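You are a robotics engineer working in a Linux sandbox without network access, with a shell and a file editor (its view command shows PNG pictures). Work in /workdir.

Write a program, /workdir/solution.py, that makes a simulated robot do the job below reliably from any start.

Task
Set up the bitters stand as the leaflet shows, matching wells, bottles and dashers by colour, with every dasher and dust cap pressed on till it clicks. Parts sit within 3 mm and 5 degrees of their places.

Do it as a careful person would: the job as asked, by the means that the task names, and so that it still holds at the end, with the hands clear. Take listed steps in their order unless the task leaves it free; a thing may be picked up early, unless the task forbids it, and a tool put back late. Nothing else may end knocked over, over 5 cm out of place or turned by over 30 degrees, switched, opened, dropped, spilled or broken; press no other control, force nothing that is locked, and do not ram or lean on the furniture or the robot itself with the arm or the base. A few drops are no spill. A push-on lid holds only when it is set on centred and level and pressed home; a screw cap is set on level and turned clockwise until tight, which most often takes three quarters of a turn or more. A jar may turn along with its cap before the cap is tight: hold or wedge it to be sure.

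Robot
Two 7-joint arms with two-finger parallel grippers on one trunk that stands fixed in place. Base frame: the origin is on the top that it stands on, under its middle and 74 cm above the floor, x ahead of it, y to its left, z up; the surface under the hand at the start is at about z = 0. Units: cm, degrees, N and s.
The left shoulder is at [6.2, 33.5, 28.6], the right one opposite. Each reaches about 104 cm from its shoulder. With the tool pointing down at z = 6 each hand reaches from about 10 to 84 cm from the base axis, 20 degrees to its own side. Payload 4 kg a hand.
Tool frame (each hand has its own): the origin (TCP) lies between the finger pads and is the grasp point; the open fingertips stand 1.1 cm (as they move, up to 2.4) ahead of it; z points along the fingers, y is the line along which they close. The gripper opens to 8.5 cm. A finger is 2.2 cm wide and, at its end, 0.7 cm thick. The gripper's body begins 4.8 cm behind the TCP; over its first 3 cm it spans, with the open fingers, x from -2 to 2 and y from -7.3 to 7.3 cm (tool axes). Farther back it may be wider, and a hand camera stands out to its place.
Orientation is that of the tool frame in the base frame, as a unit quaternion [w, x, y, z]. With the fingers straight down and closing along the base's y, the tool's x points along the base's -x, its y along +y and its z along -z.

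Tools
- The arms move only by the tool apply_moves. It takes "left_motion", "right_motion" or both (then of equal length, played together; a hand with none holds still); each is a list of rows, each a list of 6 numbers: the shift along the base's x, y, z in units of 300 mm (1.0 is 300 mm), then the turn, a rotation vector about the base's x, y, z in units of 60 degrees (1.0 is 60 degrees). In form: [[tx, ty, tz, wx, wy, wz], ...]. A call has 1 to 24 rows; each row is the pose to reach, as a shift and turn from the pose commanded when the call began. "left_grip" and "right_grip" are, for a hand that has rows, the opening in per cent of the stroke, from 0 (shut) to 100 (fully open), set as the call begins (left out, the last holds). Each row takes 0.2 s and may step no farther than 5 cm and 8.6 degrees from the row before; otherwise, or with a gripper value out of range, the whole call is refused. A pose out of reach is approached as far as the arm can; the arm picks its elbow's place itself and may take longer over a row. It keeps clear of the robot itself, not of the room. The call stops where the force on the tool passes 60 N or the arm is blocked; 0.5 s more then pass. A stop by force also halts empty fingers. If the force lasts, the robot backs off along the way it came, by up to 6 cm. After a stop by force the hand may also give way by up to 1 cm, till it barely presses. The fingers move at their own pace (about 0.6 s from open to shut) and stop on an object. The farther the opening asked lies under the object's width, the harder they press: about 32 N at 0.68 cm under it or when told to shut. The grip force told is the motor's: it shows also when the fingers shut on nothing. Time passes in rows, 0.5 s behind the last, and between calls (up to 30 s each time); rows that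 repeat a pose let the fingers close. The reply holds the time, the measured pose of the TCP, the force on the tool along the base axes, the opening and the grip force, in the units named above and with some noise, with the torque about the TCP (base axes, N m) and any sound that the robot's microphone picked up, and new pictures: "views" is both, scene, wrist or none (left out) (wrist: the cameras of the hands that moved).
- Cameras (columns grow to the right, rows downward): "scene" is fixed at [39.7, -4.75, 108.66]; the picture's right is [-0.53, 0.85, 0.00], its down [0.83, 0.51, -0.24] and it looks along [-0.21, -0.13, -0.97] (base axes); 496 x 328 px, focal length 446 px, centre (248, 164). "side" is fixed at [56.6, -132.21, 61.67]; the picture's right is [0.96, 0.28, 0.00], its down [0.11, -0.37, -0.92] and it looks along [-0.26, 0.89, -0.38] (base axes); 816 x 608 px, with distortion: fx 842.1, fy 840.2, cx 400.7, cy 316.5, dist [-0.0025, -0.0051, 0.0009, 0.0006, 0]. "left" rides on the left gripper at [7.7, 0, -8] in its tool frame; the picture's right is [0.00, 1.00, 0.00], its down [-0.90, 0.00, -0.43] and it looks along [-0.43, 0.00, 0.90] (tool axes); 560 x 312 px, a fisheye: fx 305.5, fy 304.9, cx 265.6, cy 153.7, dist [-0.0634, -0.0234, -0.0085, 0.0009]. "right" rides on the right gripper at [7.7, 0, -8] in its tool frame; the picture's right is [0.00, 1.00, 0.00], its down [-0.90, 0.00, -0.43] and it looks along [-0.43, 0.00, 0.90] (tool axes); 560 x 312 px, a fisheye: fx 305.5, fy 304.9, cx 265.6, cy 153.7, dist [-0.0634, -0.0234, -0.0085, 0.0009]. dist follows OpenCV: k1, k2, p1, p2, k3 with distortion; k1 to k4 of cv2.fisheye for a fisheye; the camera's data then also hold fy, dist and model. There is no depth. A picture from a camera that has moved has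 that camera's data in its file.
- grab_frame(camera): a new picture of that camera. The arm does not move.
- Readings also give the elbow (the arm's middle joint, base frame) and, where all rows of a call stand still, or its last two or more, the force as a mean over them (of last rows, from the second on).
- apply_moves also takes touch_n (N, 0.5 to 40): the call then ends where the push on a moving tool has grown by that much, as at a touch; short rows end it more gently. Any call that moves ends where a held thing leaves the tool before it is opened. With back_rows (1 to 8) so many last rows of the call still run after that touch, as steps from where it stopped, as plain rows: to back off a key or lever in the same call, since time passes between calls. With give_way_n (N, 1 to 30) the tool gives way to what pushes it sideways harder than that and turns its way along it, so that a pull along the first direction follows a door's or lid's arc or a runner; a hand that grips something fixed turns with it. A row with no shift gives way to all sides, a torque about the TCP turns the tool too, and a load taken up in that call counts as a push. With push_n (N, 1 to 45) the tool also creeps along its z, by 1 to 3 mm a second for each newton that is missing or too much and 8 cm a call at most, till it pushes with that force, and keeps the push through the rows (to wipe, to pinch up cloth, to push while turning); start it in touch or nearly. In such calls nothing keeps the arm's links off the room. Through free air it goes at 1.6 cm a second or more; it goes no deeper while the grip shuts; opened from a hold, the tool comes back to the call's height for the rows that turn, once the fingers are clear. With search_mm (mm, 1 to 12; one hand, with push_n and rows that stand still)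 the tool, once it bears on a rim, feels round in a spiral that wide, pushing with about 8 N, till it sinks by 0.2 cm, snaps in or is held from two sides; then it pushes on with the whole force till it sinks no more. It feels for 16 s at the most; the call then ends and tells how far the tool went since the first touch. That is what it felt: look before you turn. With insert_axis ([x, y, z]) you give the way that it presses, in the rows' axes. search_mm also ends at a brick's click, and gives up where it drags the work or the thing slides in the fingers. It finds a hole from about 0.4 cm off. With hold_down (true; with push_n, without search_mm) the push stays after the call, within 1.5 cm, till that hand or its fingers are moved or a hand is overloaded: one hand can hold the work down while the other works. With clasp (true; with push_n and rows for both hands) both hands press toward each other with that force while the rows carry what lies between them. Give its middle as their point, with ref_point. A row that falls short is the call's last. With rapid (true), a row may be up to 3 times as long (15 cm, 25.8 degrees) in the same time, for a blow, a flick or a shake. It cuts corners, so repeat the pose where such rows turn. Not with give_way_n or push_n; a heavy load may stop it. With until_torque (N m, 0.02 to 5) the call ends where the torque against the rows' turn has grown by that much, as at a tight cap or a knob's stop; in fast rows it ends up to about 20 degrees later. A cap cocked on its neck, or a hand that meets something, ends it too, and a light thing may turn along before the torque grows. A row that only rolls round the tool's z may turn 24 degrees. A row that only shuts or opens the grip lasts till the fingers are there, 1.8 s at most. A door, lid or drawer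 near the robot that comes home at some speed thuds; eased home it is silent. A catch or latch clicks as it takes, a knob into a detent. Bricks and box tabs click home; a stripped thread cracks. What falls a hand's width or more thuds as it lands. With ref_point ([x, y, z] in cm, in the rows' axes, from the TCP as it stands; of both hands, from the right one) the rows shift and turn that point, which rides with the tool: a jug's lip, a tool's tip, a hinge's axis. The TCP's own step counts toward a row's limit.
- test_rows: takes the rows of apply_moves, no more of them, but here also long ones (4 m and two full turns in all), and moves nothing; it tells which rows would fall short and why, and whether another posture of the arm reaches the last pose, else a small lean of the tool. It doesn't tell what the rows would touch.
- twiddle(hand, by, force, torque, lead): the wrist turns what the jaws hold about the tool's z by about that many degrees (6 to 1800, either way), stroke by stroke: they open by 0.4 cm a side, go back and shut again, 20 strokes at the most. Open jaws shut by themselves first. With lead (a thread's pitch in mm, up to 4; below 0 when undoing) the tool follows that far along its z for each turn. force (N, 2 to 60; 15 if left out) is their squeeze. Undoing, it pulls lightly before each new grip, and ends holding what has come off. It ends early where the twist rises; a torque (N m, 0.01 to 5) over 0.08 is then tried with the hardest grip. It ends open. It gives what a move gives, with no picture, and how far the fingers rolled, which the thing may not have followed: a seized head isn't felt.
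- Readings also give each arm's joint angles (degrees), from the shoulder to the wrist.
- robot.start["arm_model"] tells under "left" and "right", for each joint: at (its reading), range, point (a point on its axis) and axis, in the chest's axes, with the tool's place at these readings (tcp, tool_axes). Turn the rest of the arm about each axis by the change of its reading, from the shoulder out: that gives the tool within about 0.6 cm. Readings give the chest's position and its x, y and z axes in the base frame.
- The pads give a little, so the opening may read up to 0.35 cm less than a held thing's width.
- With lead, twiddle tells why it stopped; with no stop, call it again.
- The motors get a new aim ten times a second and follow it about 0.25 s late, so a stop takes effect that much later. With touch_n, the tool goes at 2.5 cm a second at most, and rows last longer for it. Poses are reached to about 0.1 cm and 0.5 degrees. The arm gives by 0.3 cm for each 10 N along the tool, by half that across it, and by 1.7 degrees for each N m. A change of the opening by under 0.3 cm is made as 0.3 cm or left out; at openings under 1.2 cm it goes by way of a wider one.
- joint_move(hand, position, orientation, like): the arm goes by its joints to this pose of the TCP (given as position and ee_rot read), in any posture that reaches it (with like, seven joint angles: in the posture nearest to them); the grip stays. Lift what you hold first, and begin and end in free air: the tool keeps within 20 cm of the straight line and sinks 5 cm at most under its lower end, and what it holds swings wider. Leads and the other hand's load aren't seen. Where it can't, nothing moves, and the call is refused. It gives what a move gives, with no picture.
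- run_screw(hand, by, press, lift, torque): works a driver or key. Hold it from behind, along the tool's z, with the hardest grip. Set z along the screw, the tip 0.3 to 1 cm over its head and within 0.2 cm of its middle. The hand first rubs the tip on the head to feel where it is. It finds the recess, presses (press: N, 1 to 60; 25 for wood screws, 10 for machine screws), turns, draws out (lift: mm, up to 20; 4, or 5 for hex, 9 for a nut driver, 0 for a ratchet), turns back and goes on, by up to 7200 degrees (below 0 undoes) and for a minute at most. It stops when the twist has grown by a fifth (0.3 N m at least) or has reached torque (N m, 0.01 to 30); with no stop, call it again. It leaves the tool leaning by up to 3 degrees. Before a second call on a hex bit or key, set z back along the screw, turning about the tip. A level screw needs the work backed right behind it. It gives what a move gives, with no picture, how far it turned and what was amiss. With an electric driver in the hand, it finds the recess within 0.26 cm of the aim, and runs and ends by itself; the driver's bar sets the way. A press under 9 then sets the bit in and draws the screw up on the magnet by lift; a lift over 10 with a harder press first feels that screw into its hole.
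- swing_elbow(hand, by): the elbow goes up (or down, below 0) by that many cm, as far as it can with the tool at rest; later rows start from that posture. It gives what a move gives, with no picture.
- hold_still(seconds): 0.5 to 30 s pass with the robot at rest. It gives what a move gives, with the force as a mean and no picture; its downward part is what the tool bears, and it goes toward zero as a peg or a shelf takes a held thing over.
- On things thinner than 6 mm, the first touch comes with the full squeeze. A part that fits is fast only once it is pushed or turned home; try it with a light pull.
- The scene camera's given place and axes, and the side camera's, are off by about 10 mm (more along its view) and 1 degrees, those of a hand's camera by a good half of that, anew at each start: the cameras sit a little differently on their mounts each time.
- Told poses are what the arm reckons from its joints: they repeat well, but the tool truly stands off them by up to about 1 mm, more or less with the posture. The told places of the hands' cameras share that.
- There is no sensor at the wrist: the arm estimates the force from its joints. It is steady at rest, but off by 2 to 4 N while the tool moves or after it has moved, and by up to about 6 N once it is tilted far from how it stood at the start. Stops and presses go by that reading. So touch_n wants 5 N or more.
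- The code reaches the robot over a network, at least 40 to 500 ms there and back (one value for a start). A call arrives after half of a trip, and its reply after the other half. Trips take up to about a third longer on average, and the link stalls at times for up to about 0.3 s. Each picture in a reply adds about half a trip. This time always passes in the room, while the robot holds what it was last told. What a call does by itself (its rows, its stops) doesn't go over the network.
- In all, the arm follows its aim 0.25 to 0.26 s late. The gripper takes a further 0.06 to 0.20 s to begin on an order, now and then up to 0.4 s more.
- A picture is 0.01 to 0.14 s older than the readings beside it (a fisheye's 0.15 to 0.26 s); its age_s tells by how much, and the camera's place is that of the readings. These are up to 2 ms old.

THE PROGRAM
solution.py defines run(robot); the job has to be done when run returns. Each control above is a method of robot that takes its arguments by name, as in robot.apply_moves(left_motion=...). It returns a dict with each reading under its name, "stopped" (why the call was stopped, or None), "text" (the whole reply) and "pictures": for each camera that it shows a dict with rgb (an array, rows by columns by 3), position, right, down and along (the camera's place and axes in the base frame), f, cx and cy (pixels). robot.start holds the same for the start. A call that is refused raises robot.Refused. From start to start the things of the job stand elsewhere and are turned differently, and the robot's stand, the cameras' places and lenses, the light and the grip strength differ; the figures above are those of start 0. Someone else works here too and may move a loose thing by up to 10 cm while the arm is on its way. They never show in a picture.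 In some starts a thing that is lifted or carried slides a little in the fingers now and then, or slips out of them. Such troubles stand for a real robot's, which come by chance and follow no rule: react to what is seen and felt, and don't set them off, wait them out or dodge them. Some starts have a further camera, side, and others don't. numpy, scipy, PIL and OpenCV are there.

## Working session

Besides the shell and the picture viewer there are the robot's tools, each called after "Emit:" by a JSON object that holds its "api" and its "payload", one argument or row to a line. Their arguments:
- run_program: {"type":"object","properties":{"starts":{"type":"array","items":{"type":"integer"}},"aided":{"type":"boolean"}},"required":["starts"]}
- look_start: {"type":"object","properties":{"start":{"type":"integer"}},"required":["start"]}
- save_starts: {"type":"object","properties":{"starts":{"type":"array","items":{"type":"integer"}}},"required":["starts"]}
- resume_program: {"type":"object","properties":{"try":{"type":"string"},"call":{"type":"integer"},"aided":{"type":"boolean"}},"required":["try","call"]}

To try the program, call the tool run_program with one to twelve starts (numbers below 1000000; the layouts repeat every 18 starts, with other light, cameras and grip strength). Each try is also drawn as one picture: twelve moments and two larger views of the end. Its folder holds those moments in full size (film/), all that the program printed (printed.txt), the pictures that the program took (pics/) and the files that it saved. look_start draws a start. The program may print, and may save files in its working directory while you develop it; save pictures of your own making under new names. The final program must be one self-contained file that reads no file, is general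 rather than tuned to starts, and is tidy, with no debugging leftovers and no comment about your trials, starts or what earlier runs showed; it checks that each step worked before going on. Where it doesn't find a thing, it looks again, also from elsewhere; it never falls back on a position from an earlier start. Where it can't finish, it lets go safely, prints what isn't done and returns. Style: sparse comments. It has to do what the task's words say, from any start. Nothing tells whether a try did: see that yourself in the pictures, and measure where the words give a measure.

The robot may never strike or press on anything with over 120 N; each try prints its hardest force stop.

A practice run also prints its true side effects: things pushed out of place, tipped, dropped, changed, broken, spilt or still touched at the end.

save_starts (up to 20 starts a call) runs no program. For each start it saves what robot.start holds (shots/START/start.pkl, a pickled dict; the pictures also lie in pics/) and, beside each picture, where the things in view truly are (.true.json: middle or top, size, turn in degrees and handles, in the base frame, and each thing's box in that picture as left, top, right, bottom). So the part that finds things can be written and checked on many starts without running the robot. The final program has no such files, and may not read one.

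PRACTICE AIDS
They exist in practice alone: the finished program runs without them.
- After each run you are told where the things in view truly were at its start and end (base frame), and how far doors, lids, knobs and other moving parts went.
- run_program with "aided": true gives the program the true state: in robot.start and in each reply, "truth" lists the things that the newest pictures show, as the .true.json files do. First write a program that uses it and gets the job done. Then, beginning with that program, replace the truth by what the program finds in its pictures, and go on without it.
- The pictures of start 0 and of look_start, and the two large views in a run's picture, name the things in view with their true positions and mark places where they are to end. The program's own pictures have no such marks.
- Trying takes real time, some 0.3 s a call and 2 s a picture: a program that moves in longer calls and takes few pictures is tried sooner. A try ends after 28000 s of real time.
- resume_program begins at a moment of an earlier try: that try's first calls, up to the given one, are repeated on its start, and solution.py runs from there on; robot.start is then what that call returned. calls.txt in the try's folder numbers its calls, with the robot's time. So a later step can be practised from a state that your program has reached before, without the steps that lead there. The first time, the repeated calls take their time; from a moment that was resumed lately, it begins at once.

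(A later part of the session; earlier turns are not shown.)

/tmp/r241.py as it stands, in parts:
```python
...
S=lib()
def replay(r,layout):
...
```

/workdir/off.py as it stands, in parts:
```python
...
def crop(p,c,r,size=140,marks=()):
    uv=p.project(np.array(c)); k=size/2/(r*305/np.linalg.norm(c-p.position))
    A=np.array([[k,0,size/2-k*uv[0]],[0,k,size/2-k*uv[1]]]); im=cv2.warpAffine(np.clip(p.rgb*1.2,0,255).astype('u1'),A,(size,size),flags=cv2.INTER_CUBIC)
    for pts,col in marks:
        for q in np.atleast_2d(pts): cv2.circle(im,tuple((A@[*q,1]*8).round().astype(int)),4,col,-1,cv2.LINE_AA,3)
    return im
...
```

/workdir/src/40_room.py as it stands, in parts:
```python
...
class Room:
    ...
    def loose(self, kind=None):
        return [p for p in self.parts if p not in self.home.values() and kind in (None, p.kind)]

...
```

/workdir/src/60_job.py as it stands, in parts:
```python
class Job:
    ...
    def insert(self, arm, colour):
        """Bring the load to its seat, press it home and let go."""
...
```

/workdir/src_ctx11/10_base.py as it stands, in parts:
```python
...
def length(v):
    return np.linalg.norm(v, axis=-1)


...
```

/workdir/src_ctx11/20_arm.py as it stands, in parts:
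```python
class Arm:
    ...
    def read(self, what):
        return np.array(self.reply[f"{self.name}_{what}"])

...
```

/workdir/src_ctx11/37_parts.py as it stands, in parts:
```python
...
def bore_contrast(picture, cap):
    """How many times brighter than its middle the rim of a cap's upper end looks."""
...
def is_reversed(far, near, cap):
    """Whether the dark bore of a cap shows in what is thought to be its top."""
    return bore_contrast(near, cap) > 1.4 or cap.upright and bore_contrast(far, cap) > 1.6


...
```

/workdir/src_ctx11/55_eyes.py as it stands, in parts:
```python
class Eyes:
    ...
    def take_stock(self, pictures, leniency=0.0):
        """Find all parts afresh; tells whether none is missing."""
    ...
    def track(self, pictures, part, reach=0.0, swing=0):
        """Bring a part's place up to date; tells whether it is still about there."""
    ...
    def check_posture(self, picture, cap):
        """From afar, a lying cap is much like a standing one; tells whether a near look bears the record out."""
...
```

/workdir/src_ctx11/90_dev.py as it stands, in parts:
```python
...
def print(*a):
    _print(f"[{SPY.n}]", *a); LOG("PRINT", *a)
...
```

View /workdir/v/c2.png

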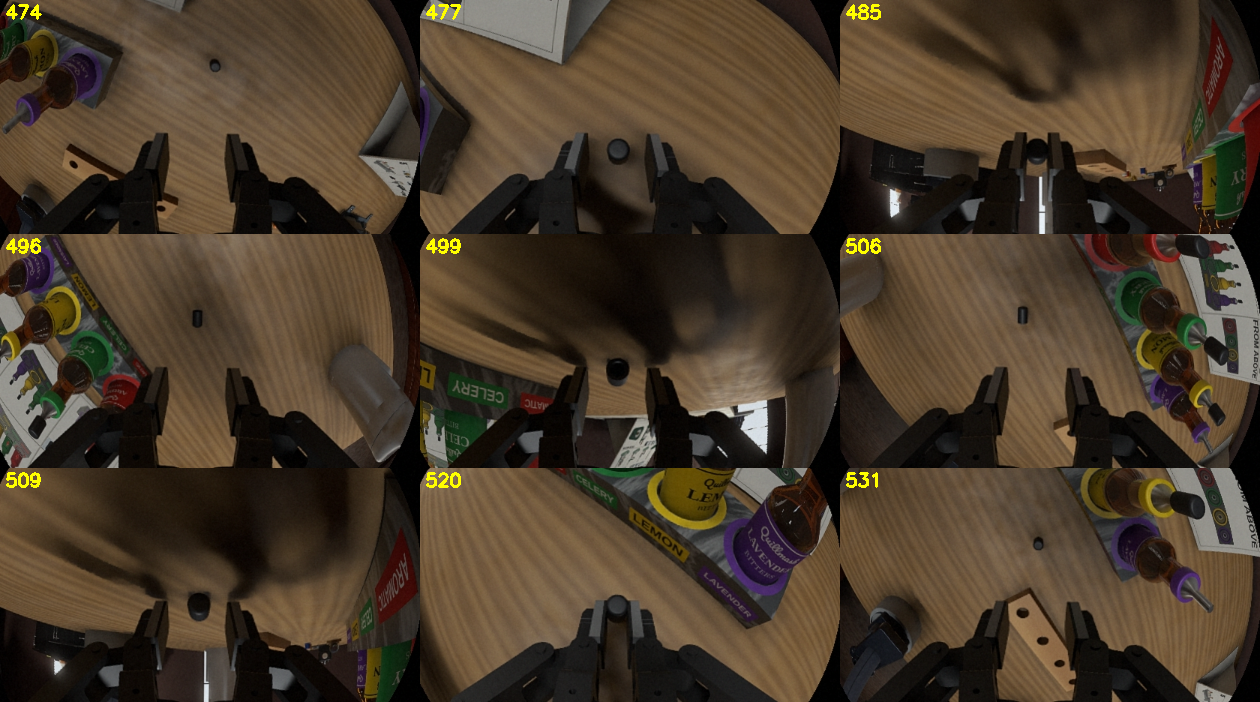

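```bash
cd /workdir && cat src/37_parts.py; cat > /tmp/r257.py <<'E'
import sys; sys.path.insert(0,'/tmp')
from r241 import *
P,k,room,eyes,arms,hs=replay('059_start257',5)
eyes.take_stock(P[:k]); print([(p.foot.round(1),p.axis.round(1)) for p in room.loose(S.CAP)])
Q=[p for p in P if 338<p.call<376]
print(eyes.take_stock(Q),[(p.foot.round(1),p.axis.round(1)) for p in room.loose(S.CAP)],len(room.home))
c=min(room.loose(S.CAP),key=lambda p:S.length(p.centre-[48,-20,1]))
a,b=[p for p in P if p.call in(474,477)]
print(eyes.check_posture(a,c),c.axis,eyes.track([a],c,.9,40),c.axis,eyes.track([a,b],c,.9),c.foot,c.axis,S.is_reversed(a,b,c))
E
./py /tmp/r257.py
```

```text
def probes(kind):
    """Spots of a kind's skin that face a viewer, and spots just beside it.

    Each is (along the axis, toward the viewer, sideways, the normal's first two shares, area, piece, beside).
    """
    rows = []
    for piece, (z0, r0, z1, r1, _) in enumerate(kind.skin):
        slant = np.hypot(z1 - z0, r1 - r0)
        up, out = (r0 - r1) / slant, (z1 - z0) / slant
        count = np.ceil(slant / min(1.2, kind.radius))
        shares = np.arange(0.5, count) / count
        for z, r in zip(z0 + shares * (z1 - z0), r0 + shares * (r1 - r0)):
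            area = r * slant / count
            for angle in np.radians(range(0, 360, 45) if up else (-55, -20, 20, 55)):
                rows.append((z, r * np.cos(angle), r * np.sin(angle), up, out * np.cos(angle), area, piece, 0))
            if not up:
                rows += [(z, 0, side * (r + 0.55), 0.3, 1, area, piece, 1) for side in (-1, 1)]
    return np.array(rows)


def likeness(pictures, part, feet, axes, pool=np.mean):
    """How well the pictures show a part's materials at each of several poses; near 1 is a full match."""
    spots = probes(part.kind)
    area, beside = spots[:, 5], spots[:, 7] > 0
    materials = np.array([piece[4] or part.colour for piece in part.kind.skin])[spots[:, 6].astype(int)]
    total, count = np.zeros((2, len(feet), len(spots)))
    for picture in pictures:
        view = picture.position - feet - part.kind.middle * axes
        rise = dot(unit(view), axes)[:, None]
        front = unit(unit(view) - rise * axes)
        points = feet[:, None] + spots[:, :3] @ np.stack([axes, front, np.cross(axes, front)], 1)
        (rows, columns), seen = picture.locate(points)
        facing = spots[:, 3] * np.where(beside, abs(rise), rise) + spots[:, 4] * np.sqrt(1 - rise ** 2)
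        weight = seen * np.maximum(facing, 0) * area * np.minimum(30 / length(view), 1.5)[:, None] ** 2
        for material in set(materials):
            own = materials == material
            total[:, own] += picture.maps[material][rows[:, own], columns[:, own]] * weight[:, own]
        count += weight

    def mean(chosen):
        return total[:, chosen].sum(1) / (count[:, chosen].sum(1) + 0.05 * area[chosen].sum())

    def score(material):
        return mean((materials == material) & ~beside) - 0.8 * mean((materials == material) & beside)

    return pool([score(m) for m in (part.colour, part.colour, *set(materials))], 0)


def settle(pictures, part, reach, swing=0.0):
    """The part shifted (and, if it lies, turned) to where it matches best, and how well it does."""
    kind = part.kind
    while True:
        steps = np.linspace(-reach, reach, 7)
        turns = [0] if not part.lying or not swing else np.linspace(-swing, swing, 25 if swing > 90 else 5)
        tries = grid(steps, steps, turns)
        axes = rotation(tries * UP) @ part.axis
        feet = part.centre + tries * [1, 1, 0] - kind.middle * axes
        scores = likeness(pictures, part, feet, axes) - 0.003 * length(tries[:, :2]) / reach
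        best = scores.argmax()
        part = replace(part, foot=feet[best], axis=axes[best])
        if reach < 0.35 or scores[best] < 0.1:
            return part, scores[best]
        reach, swing = reach / 2.5, min(swing / 2.5, 16)


def tumble(pictures, part):
    """The part shifted and turned every way to where it matches best, and how well it does."""
    random, kind = np.random.default_rng(0), part.kind
    centres, axes = part.centre[None], np.zeros((1, 3))
    for spread in 0.6 ** np.arange(7):
        noise = spread * random.normal(size=(2, 1200 // len(axes), len(axes), 3))
        centres, axes = np.vstack(centres + kind.radius * noise[0]), np.vstack(unit(axes + 0.5 * noise[1]))
        scores = likeness(pictures, part, centres - kind.middle * axes, axes)
        centres, axes = (rows[np.argsort(-scores)[:20]] for rows in (centres, axes))
    return replace(part, foot=centres[0] - kind.middle * axes[0], axis=axes[0]), scores.max()


def postures(pictures, kind, colour, spot, balls):
    """The ways in which a part may stand, lie or lean near a spot, clear of the given balls, each with its merit."""
    reach = 0.5 + 0.6 * kind.radius
    matches = [settle(pictures, Part(kind, colour, spot + z * UP), reach) for z in kind.rests]
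    lying = Part(kind, colour, spot + [-kind.middle, 0, kind.radius], heading(0.0))
    matches.append(settle(pictures, lying, reach * (1 + (kind is BOTTLE)), 180))
    if kind is BOTTLE:
        matches.append(settle(pictures, matches[-1][0].reversed(kind.middle), reach, 16))
        matches += [tumble(pictures, lying)] if spot[2] else []
    for part, score in matches:
        leans = 0 < abs(part.axis[2]) < 1
        weakest = likeness(pictures, part, part.foot[None], part.axis[None], np.min)[0]
        clear = gap_between(part.balls(), balls) > (-2.4 if leans else -0.9)
        if score <= 0 or score * weakest < 0.085 or not clear or leans and not part.lying:
            continue
        if leans:
            part = fit_part(pictures[:5], part, [0.3, 0.3, 0.3], unit(np.cross(UP, part.axis)), 10)[0]
        for _ in range(2):
            part, agreement = fit_part(pictures[:5], part, [0.3, 0.3, 0.03], UP, 10 * part.lying)
        LOG("  ", kind.name, colour, part.foot.round(1), f"{score:.2f} {agreement:.2f} {weakest:.2f}", part.axis.round(2), leans)  # dev
        if kind is not CAP or gap_between(part.balls(), balls) > -0.7:  # the stand's dark sides look like caps
            yield part, (score + 2 * agreement) / 3 - 0.05 * part.lying - 0.05 * leans


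def blobs(pictures, kind, colour, ground):
    """Spots at a height over which a part's colour shows, the clearest first."""
    plane = Plane(0.4)
    look, _ = plane.average(pictures, colour, ground + (kind.radius if ground else kind.middle))
    spread = kind.radius / plane.cell
    look = ndimage.gaussian_filter(look, 0.7 * spread) - ndimage.gaussian_filter(look, 2.5 * spread)
    if kind is CAP and not ground:
        wood, seen = plane.average(pictures, "wood", 0, 0.1)
        ring, seen = plane.ring(1.6, 2.4), np.minimum(seen, 1)
        look *= ramp(cv2.filter2D(wood * seen, -1, ring) / (cv2.filter2D(seen, -1, ring) + 0.05), 0.55, 0.75)
    peaks = (look == ndimage.maximum_filter(look, int(2 * spread) + 2)) & (look > 0.02)
    return plane.points[peaks][np.argsort(-look[peaks])] + ground * UP


def resting_places(pictures, kind, colour, balls, stand, block):
    """Sets of spots at which a part may be: on the table, the block, the stand and the bottles."""
    spots = blobs(pictures, kind, colour, 0.0)
    yield spots[gap_to(balls[balls[:, 2] - balls[:, 3] < 4], spots) > 0]
    if block is not None and kind is not BOTTLE:
        spots = blobs(pictures, kind, colour, BLOCK[2])
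        in_hole = (kind is CAP) & (gap_to_holes(block, spots) < 0.6)  # the holes look like caps
        yield spots[(gap_to(slab(block, BLOCK), spots) < kind.radius / 2) & ~in_hole]
    for ground in (STAND[2], DASHER.seat + DASHER.entry)[:1 + (kind is DASHER)]:
        spots = blobs(pictures, kind, colour, ground)
        yield spots[(kind is BOTTLE) | (gap_to(slab(stand, STAND), spots) < kind.radius)]


def find_parts(pictures, kind, colour, balls, stand, block, leniency=0.0, count=1):
    """The best matches for a part that are clear of the given balls."""
    found = []
    for spots in resting_places(pictures, kind, colour, balls, stand, block):
        for spot in spots[:2 * count + 3]:
            near = sorted((p for p in pictures if p.locate(spot + kind.middle * UP)[1]),
                          key=lambda p: length(p.position - spot))[:8]
            if near:
                found += postures(near, kind, colour, spot, balls)
        chosen = {}
        for part, merit in sorted(found, key=lambda match: -match[1]):
            if merit > kind.least - leniency and all(length(part.centre - p.centre) > 1.2 for p in chosen):
                chosen[part] = merit
        if sum(merit > SURE for merit in chosen.values()) >= count:
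            break
    return list(chosen)[:count]


def outlines(part, eye):
    """Curves along which a part's outline runs as seen from a point: points, points just off it, material."""
    rise = dot(eye - part.foot, part.axis)
    front = eye - part.at(rise)
    away, front = length(front), unit(front)
    side, circle = np.cross(part.axis, front), np.linspace(0, 6, 20)

    def around(z, r, angle):
        return part.at(z) + np.multiply.outer(r * np.cos(angle), front) + np.multiply.outer(r * np.sin(angle), side)

    for z0, r0, z1, r1, material in part.kind.skin:
        if r0 != r1:
            continue
        if away < 1.5 * r0:
            z = z1 if rise > z1 else z0
            if not material:
                yield around(z, r0, circle), around(z, r0 + 0.05, circle), part.colour
            continue
        limb = np.arccos(r0 / away)
        heights = np.linspace(z0 + 0.1, z1 - 0.1, 6)
        for angle in (-limb, limb):
            yield around(heights, r0, angle), around(heights, r0 + 0.05, angle), material or part.colour
        if material:
            continue
        near, far = np.linspace(0.2 - limb, limb - 0.2, 14), np.linspace(limb + 0.2, 2 * np.pi - limb - 0.2, 14)
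        for z, end in ((z0, -1), (z1, 1)):
            if part.kind is not BOTTLE and end * (rise - z) > 0:
                yield around(z, r0, far), around(z, r0 + 0.05, far), part.colour
            else:
                yield around(z, r0, near), around(z + 0.05 * end, r0, near), part.colour
    if part.kind is BOTTLE and rise > 16:
        for r, off in ((1.1, 1.15), (0.85, 0.8)):
            yield around(13.5, r, circle), around(13.5, off, circle), "hole"


def bore_contrast(picture, cap):
    """How many times brighter than its middle the rim of a cap's upper end looks."""
    view = unit(picture.position - cap.centre)
    side = unit(np.cross(cap.axis, view))
    spokes = heading(np.arange(0, 360, 15))[:, :2] @ [side, np.cross(cap.axis, side)]
    pixels = picture.project(cap.at(CAP.height) + np.multiply.outer([0.15, 0.5], spokes))
    middle, rim = cv2.remap(picture.rgb.mean(-1), pixels.astype(np.float32), None, cv2.INTER_LINEAR) + 2
    LOG("bore", np.round([view @ cap.axis, np.percentile(rim, 25) / middle.mean(), middle.mean()], 2))  # dev
    return np.percentile(rim, 25) / middle.mean() if view @ cap.axis > 0.5 else 1.0


def is_reversed(far, near, cap):
    """Whether the dark bore of a cap shows in what is thought to be its top."""
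    return bore_contrast(near, cap) > 1.4 or cap.upright and bore_contrast(far, cap) > 1.6


def fit_part(pictures, part, doubt, pivot=UP, turn=0.0):
    """A part's exact pose from its outlines, and the share of them that agree with it.

    doubt tells how far off it may be along x, y and z, and turn by how many degrees about the pivot axis.
    """
    hold = part.at(part.kind.hold)

    def motion(x):
        matrix = rotation(x[3] * turn * pivot)
        return matrix, hold + x[:3] * doubt - matrix @ hold

    def misses(x):
        matrix, shift = motion(x)
        return np.concatenate([dot(p.project(points @ matrix.T + shift) - pixels, normals) + 0.5 * x[4]
                               for p, points, pixels, normals in sights])

    def soft(x):
        miss = misses(x)
        return np.r_[np.sign(miss) * 0.7 * np.sqrt(np.log1p((miss / 0.7) ** 2)), x]

    x = np.zeros(5)
    for reach in (5, 3, 2):
        (matrix, shift), sights, expected = motion(x), [], 1
        for picture in pictures:
            curves = []
            for points, outside, material in outlines(part, (picture.position - shift) @ matrix):
                good, pixels, normals = picture.edges(points @ matrix.T + shift, outside @ matrix.T + shift,
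                                                      material, reach)
                curves.append((points[good], pixels, normals))
                expected += picture.locate(points @ matrix.T + shift)[1].sum()
            if curves:
                sights.append((picture, *map(np.vstack, zip(*curves))))
        if expected < 10:
            return part, 0.0
        x = optimize.least_squares(soft, x).x
    matrix, shift = motion(x)
    DEBUG["fit"] = sights, x  # dev
    agreement = (abs(misses(x)) < 0.8).sum() / expected
    return replace(part, foot=matrix @ part.foot + shift, axis=matrix @ part.axis), agreement
[(array([ 30.1, -15.6,  -0. ]), array([0., 0., 1.])), (array([ 36. , -21.6,  -0. ]), array([0., 0., 1.])), (array([ 40.9, -22.3,  -0. ]), array([0., 0., 1.])), (array([ 48.1, -20.6,  -0. ]), array([0., 0., 1.]))]
True [(array([ 35.9, -21.6,   0. ]), array([0., 0., 1.])), (array([ 48.1, -20.6,   0. ]), array([0., 0., 1.])), (array([ 40.9, -22.4,   0. ]), array([0., 0., 1.])), (array([ 30.7, -20.8,   0. ]), array([0., 0., 1.]))] 8
True [0. 0. 1.] True [0. 0. 1.] True [ 48.08 -20.6    0.02] [0. 0. 1.] False
```

```bash
cd /workdir && cat >> /tmp/r257.py <<'E'
a,b=[p for p in P if p.call in(378,381)]
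c=min(room.loose(S.CAP),key=lambda p:S.length(p.centre-b.tcp))
print(eyes.track([a],c,.9,40),eyes.track([a,b],c,.9),c.foot,[S.bore_contrast(p,c) for p in(a,b)])
cv2.imwrite('/workdir/v/c3.png',np.clip(2.2*np.hstack([crop(p,c.centre,2,300) for p in(a,b)]),0,255).astype('u1')[...,::-1])
E
./py /tmp/r257.py | tail -1; grep -h "bore" runs/0*/log.txt | wc -l; ls /tmp/*.py | tr '\n' ' '; grep -l bore_contrast /tmp/*.py
```

```text
True True [ 48.12 -20.56  -0.11] [np.float32(0.5391779), np.float32(1.4958)]
319
/tmp/a1.py /tmp/a10.py /tmp/a2.py /tmp/a3.py /tmp/a4.py /tmp/a5.py /tmp/a6.py /tmp/a7.py /tmp/a8.py /tmp/a9.py /tmp/b1.py /tmp/b2.py /tmp/b3.py /tmp/b4.py /tmp/b5.py /tmp/b6.py /tmp/b7.py /tmp/b8.py /tmp/b9.py /tmp/c1.py /tmp/c10.py /tmp/c2.py /tmp/c3.py /tmp/c4.py /tmp/c5.py /tmp/c6.py /tmp/c7.py /tmp/c8.py /tmp/c9.py /tmp/d1.py /tmp/e1.py /tmp/e10.py /tmp/e2.py /tmp/e3.py /tmp/e4.py /tmp/e5.py /tmp/e6.py /tmp/e7.py /tmp/e8.py /tmp/e9.py /tmp/ed.py /tmp/ed1.py /tmp/exp_dev.py /tmp/f1.py /tmp/f2.py /tmp/f3.py /tmp/f4.py /tmp/f5.py /tmp/f6.py /tmp/f7.py /tmp/f8.py /tmp/f9.py /tmp/g1.py /tmp/g2.py /tmp/g3.py /tmp/gone.py /tmp/h1.py /tmp/h10.py /tmp/h2.py /tmp/h3.py /tmp/h4.py /tmp/h5.py /tmp/h6.py /tmp/h7.py /tmp/h8.py /tmp/h9.py /tmp/l.py /tmp/m1.py /tmp/m2.py /tmp/m3.py /tmp/m4.py /tmp/m5.py /tmp/m7.py /tmp/m8.py /tmp/mk.py /tmp/p1.py /tmp/p2.py /tmp/p3.py /tmp/p4.py /tmp/p5.py /tmp/p6.py /tmp/r208.py /tmp/r208b.py /tmp/r233.py /tmp/r233b.py /tmp/r241.py /tmp/r241b.py /tmp/r241c.py /tmp/r252.py /tmp/r252b.py /tmp/r252c.py /tmp/r252d.py /tmp/r252e.py /tmp/r257.py /tmp/reg.py /tmp/rev.py /tmp/rev2.py /tmp/sl.py /tmp/solution_ctx6_start.py /tmp/solution_keep.py /tmp/survey_dev.py /tmp/t1.py /tmp/t10.py /tmp/t11.py /tmp/t12.py /tmp/t2.py /tmp/t3.py /tmp/t4.py /tmp/t5.py /tmp/t6.py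 /tmp/t7.py /tmp/t8.py /tmp/t9.py /tmp/r233b.py
/tmp/r257.py
```

View /workdir/v/c3.png

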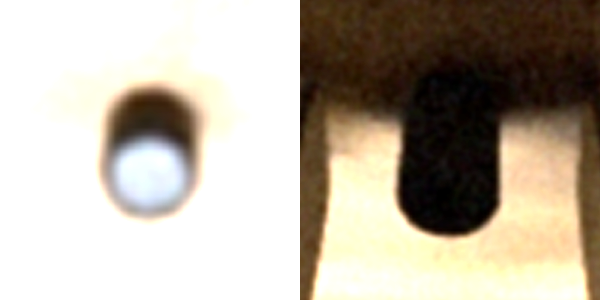

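```bash
cd /workdir && cat /tmp/r233b.py | head -50; ./py - <<'E'
import glob,re
import numpy as np
A=[]
for f in sorted(glob.glob('/workdir/runs/0*/log.txt')):
    L=open(f).read().splitlines()
    for i,l in enumerate(L):
        if ' bore ' in l and ' bore ' not in L[i-1]:
            v=[re.findall(r'-?\d+\.?\d*',x.split('bore')[1]) for x in L[i:i+2] if ' bore ' in x]
            v=[[float(y) for y in x] for x in v]
            A.append((f.split('/')[-2],v))
print(len(A),sum(len(v)==2 for _,v in A))
for r,v in A:
    if v[0][0]>.5 and (v[0][1]>1.12 or len(v)==2 and v[1][1]>1.1): print(r,v)
print(np.percentile([v[1][1] for r,v in A if len(v)==2],[0,10,50,90,100]))
E
```

```text
from off import *
S=lib(); d=rundir('047_start233')
calls=[l.split() for l in open(d+'/calls.txt')]
grabs=[int(c[0]) for c in calls if c[-1]=='grab_frame']
fake,P=pictures(S,d); P=[p for p in P if p.n>0]
for g,p in zip(grabs,P): p.call=g
class R: pass
r=R(); r.start=pickle.load(open('/workdir/shots/17/start.pkl','rb'))
arms=[S.Arm(r,n) for n in('left','right')]; A={a.name:a for a in arms}
for a in arms: a.gain=fake[a.name].gain
for p in P: p.arm=A[p.arm.name]
room=S.Room(arms); eyes=S.Eyes(r,room)
k=next(i for i,p in enumerate(P) if p.tcp[2]<16)-1
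print(eyes.find_fixtures(P[:10]),k)
for a in arms: print(eyes.track_stand([p for p in P[:k] if p.arm is a],arm=a),a.mount)
by={p.call:p for p in P}
for a,b in((555,558),(603,606),(772,775),(840,843)):
    q=by[b]; q.opening=by[a].opening=3.5
    t=q.tcp+1.7*q.axes[:,2]; cap=S.Part(S.CAP,'black',t*[1,1,0]); room.parts=[cap]
    ok=eyes.track([by[a],q],cap,0.9)
    print(a,ok,cap.foot,S.bore_contrast(by[a],cap),S.bore_contrast(q,cap),S.is_reversed(by[a],q,cap))
293 26
030_start58 [[0.59, 1.42, 11.71]]
030_start58 [[0.78, 1.31, 11.87]]
030_start60 [[0.8, 1.24, 7.04]]
030_start63 [[0.77, 1.24, 13.93]]
030_start63 [[0.78, 1.17, 5.05]]
030_start65 [[0.81, 1.2, 5.67]]
030_start65 [[0.81, 1.67, 6.74]]
037_start74 [[0.62, 4.23, 4.24]]
037_start74 [[0.8, 2.11, 2.62]]
037_start74 [[0.62, 7.3, 4.06]]
037_start74 [[0.78, 5.08, 2.96]]
037_start74 [[0.81, 6.04, 3.06]]
037_start74 [[0.79, 5.95, 2.94]]
037_start74 [[0.8, 7.76, 2.52]]
037_start74 [[0.79, 7.84, 2.66]]
040_start110 [[0.79, 1.13, 5.51]]
041_start130 [[0.81, 1.14, 4.13]]
041_start136 [[0.8, 1.17, 3.3]]
044_start181 [[0.79, 1.25, 4.22]]
048_start208 [[0.76, 1.2, 3.21], [0.95, 0.7, 48.48]]
052_start241 [[0.61, 0.77, 5.79], [0.86, 1.12, 23.05]]
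054_start3 [[0.8, 1.72, 8.75]]
054_start7 [[0.99, 1.78, 3.45]]
[0.59  0.615 0.73  1.08  2.52 ]
```

```bash
cd /workdir && PYTHONPATH=/workdir:$PYTHONPATH ./py /tmp/r233b.py; grep -h -B1 -A2 "bore" runs/049*/log.txt | grep -E "bore|PRINT" | head -20; ./py - <<'E'
import glob,re
import numpy as np
V=[]
for f in sorted(glob.glob('/workdir/runs/0*/log.txt')):
    L=open(f).read().splitlines()
    for i,l in enumerate(L):
        if ' bore ' in l and ' bore ' in L[i-1]: V.append([float(y) for y in re.findall(r'-?\d+\.?\d*',l.split('bore')[1])])
print(np.array(sorted(V,key=lambda v:v[1])).T.round(2))
E
```

```text
True 26
True [ 0.56  0.22  0.29 -0.53 -0.09 -0.31]
True [-0.03 -0.32 -0.9  -0.36 -0.09  0.21]
555 True [76.42  0.56 -0.09] 1.1022707 1.0 False
603 True [ 86.29 -12.68   0.05] 2.058738 1.0 True
772 True [72.79  3.74  0.03] 10.801219 3.0552835 True
840 True [39.05 -9.99 -0.06] 0.8597037 1.2067829 False
[610 945s] bore [ 0.38  0.83 27.64]
[610 945s] bore [ 0.68  2.02 13.51]
[611 947s] PRINT reversed
[681 1064s] bore [ 0.38  0.9  31.08]
[681 1064s] bore [ 0.68  2.52 15.54]
[682 1066s] PRINT reversed
[691 1082s] bore [-0.13  1.07 26.01]
[712 1112s] bore [0.92 0.78 6.57]
[734 1144s] bore [0.6  0.85 4.07]
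[734 1144s] bore [ 0.85  0.88 60.95]
[[ 0.96  0.96  0.96  0.96  0.96  0.95  0.96  0.96  0.95  0.95  0.96  0.95
   0.96  0.96  0.96  0.96  0.86  0.85  0.96  0.86  0.86  0.85  0.84  0.86
   0.68  0.68]
 [ 0.59  0.61  0.61  0.62  0.65  0.66  0.68  0.68  0.7   0.71  0.72  0.73
   0.73  0.73  0.74  0.75  0.8   0.8   0.84  0.84  0.85  0.88  1.04  1.12
   2.02  2.52]
 [76.57 82.08 86.72 79.14 68.63 65.47 74.74 78.84 48.48 51.95 54.97 66.32
  77.01 68.42 75.42 77.66 74.83 76.12 55.01 76.35 76.49 60.95 42.44 23.05
  13.51 15.54]]
```

```bash
cd /workdir && ls && ls src && cmp solution.py final_v5.py.bak && echo same && wc solution.py && grep -n "is_reversed" -A12 src/37_parts.py | head -60
```

```text
__pycache__
build.py
dev.py
exp.py
final_v1.py.bak
final_v3.py.bak
final_v4.py.bak
final_v5.py.bak
lg.py
motion.py
mounts.pkl
off.py
pics
py
rec.py
resume.txt
rooms.pkl
runs
scen
shots
solution.py
src
src_ctx10
src_ctx11
src_ctx6
src_ctx7
src_ctx8
st252.pkl
start0
sub.py
v
10_base.py
20_arm.py
30_picture.py
35_fixtures.py
37_parts.py
40_room.py
45_routes.py
50_plans.py
55_eyes.py
60_job.py
90_dev.py
same
 1961 11415 95972 solution.py
193:def is_reversed(far, near, cap):
194-    """Whether the dark bore of a cap shows in what is thought to be its top."""
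195-    return bore_contrast(near, cap) > 1.4 or cap.upright and bore_contrast(far, cap) > 1.6
196-
197-
198-def fit_part(pictures, part, doubt, pivot=UP, turn=0.0):
199-    """A part's exact pose from its outlines, and the share of them that agree with it.
200-
201-    doubt tells how far off it may be along x, y and z, and turn by how many degrees about the pivot axis.
202-    """
203-    hold = part.at(part.kind.hold)
204-
205-    def motion(x):
```

```bash
cd /workdir && grep -n "def bore_contrast" -A32 solution.py; grep -n "is_reversed\|bore_contrast" solution.py
```

```text
903:def bore_contrast(picture, cap):
904-    """How many times brighter than its middle the rim of a cap's upper end looks."""
905-    view = unit(picture.position - cap.centre)
906-    side = unit(np.cross(cap.axis, view))
907-    spokes = heading(np.arange(0, 360, 15))[:, :2] @ [side, np.cross(cap.axis, side)]
908-    pixels = picture.project(cap.at(CAP.height) + np.multiply.outer([0.15, 0.5], spokes))
909-    middle, rim = cv2.remap(picture.rgb.mean(-1), pixels.astype(np.float32), None, cv2.INTER_LINEAR) + 2
910-    return np.percentile(rim, 25) / middle.mean() if view @ cap.axis > 0.5 else 1.0
911-
912-
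913-def is_reversed(far, near, cap):
914-    """Whether the dark bore of a cap shows in what is thought to be its top."""
915-    return bore_contrast(near, cap) > 1.4 or cap.upright and bore_contrast(far, cap) > 1.6
916-
917-
918-def fit_part(pictures, part, doubt, pivot=UP, turn=0.0):
919-    """A part's exact pose from its outlines, and the share of them that agree with it.
920-
921-    doubt tells how far off it may be along x, y and z, and turn by how many degrees about the pivot axis.
922-    """
923-    hold = part.at(part.kind.hold)
924-
925-    def motion(x):
926-        matrix = rotation(x[3] * turn * pivot)
927-        return matrix, hold + x[:3] * doubt - matrix @ hold
928-
929-    def misses(x):
930-        matrix, shift = motion(x)
931-        return np.concatenate([dot(p.project(points @ matrix.T + shift) - pixels, normals) + 0.5 * x[4]
932-                               for p, points, pixels, normals in sights])
933-
934-    def soft(x):
935-        miss = misses(x)
903:def bore_contrast(picture, cap):
913:def is_reversed(far, near, cap):
915:    return bore_contrast(near, cap) > 1.4 or cap.upright and bore_contrast(far, cap) > 1.6
1685:        if part.kind is CAP and is_reversed(*pictures, part):
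```

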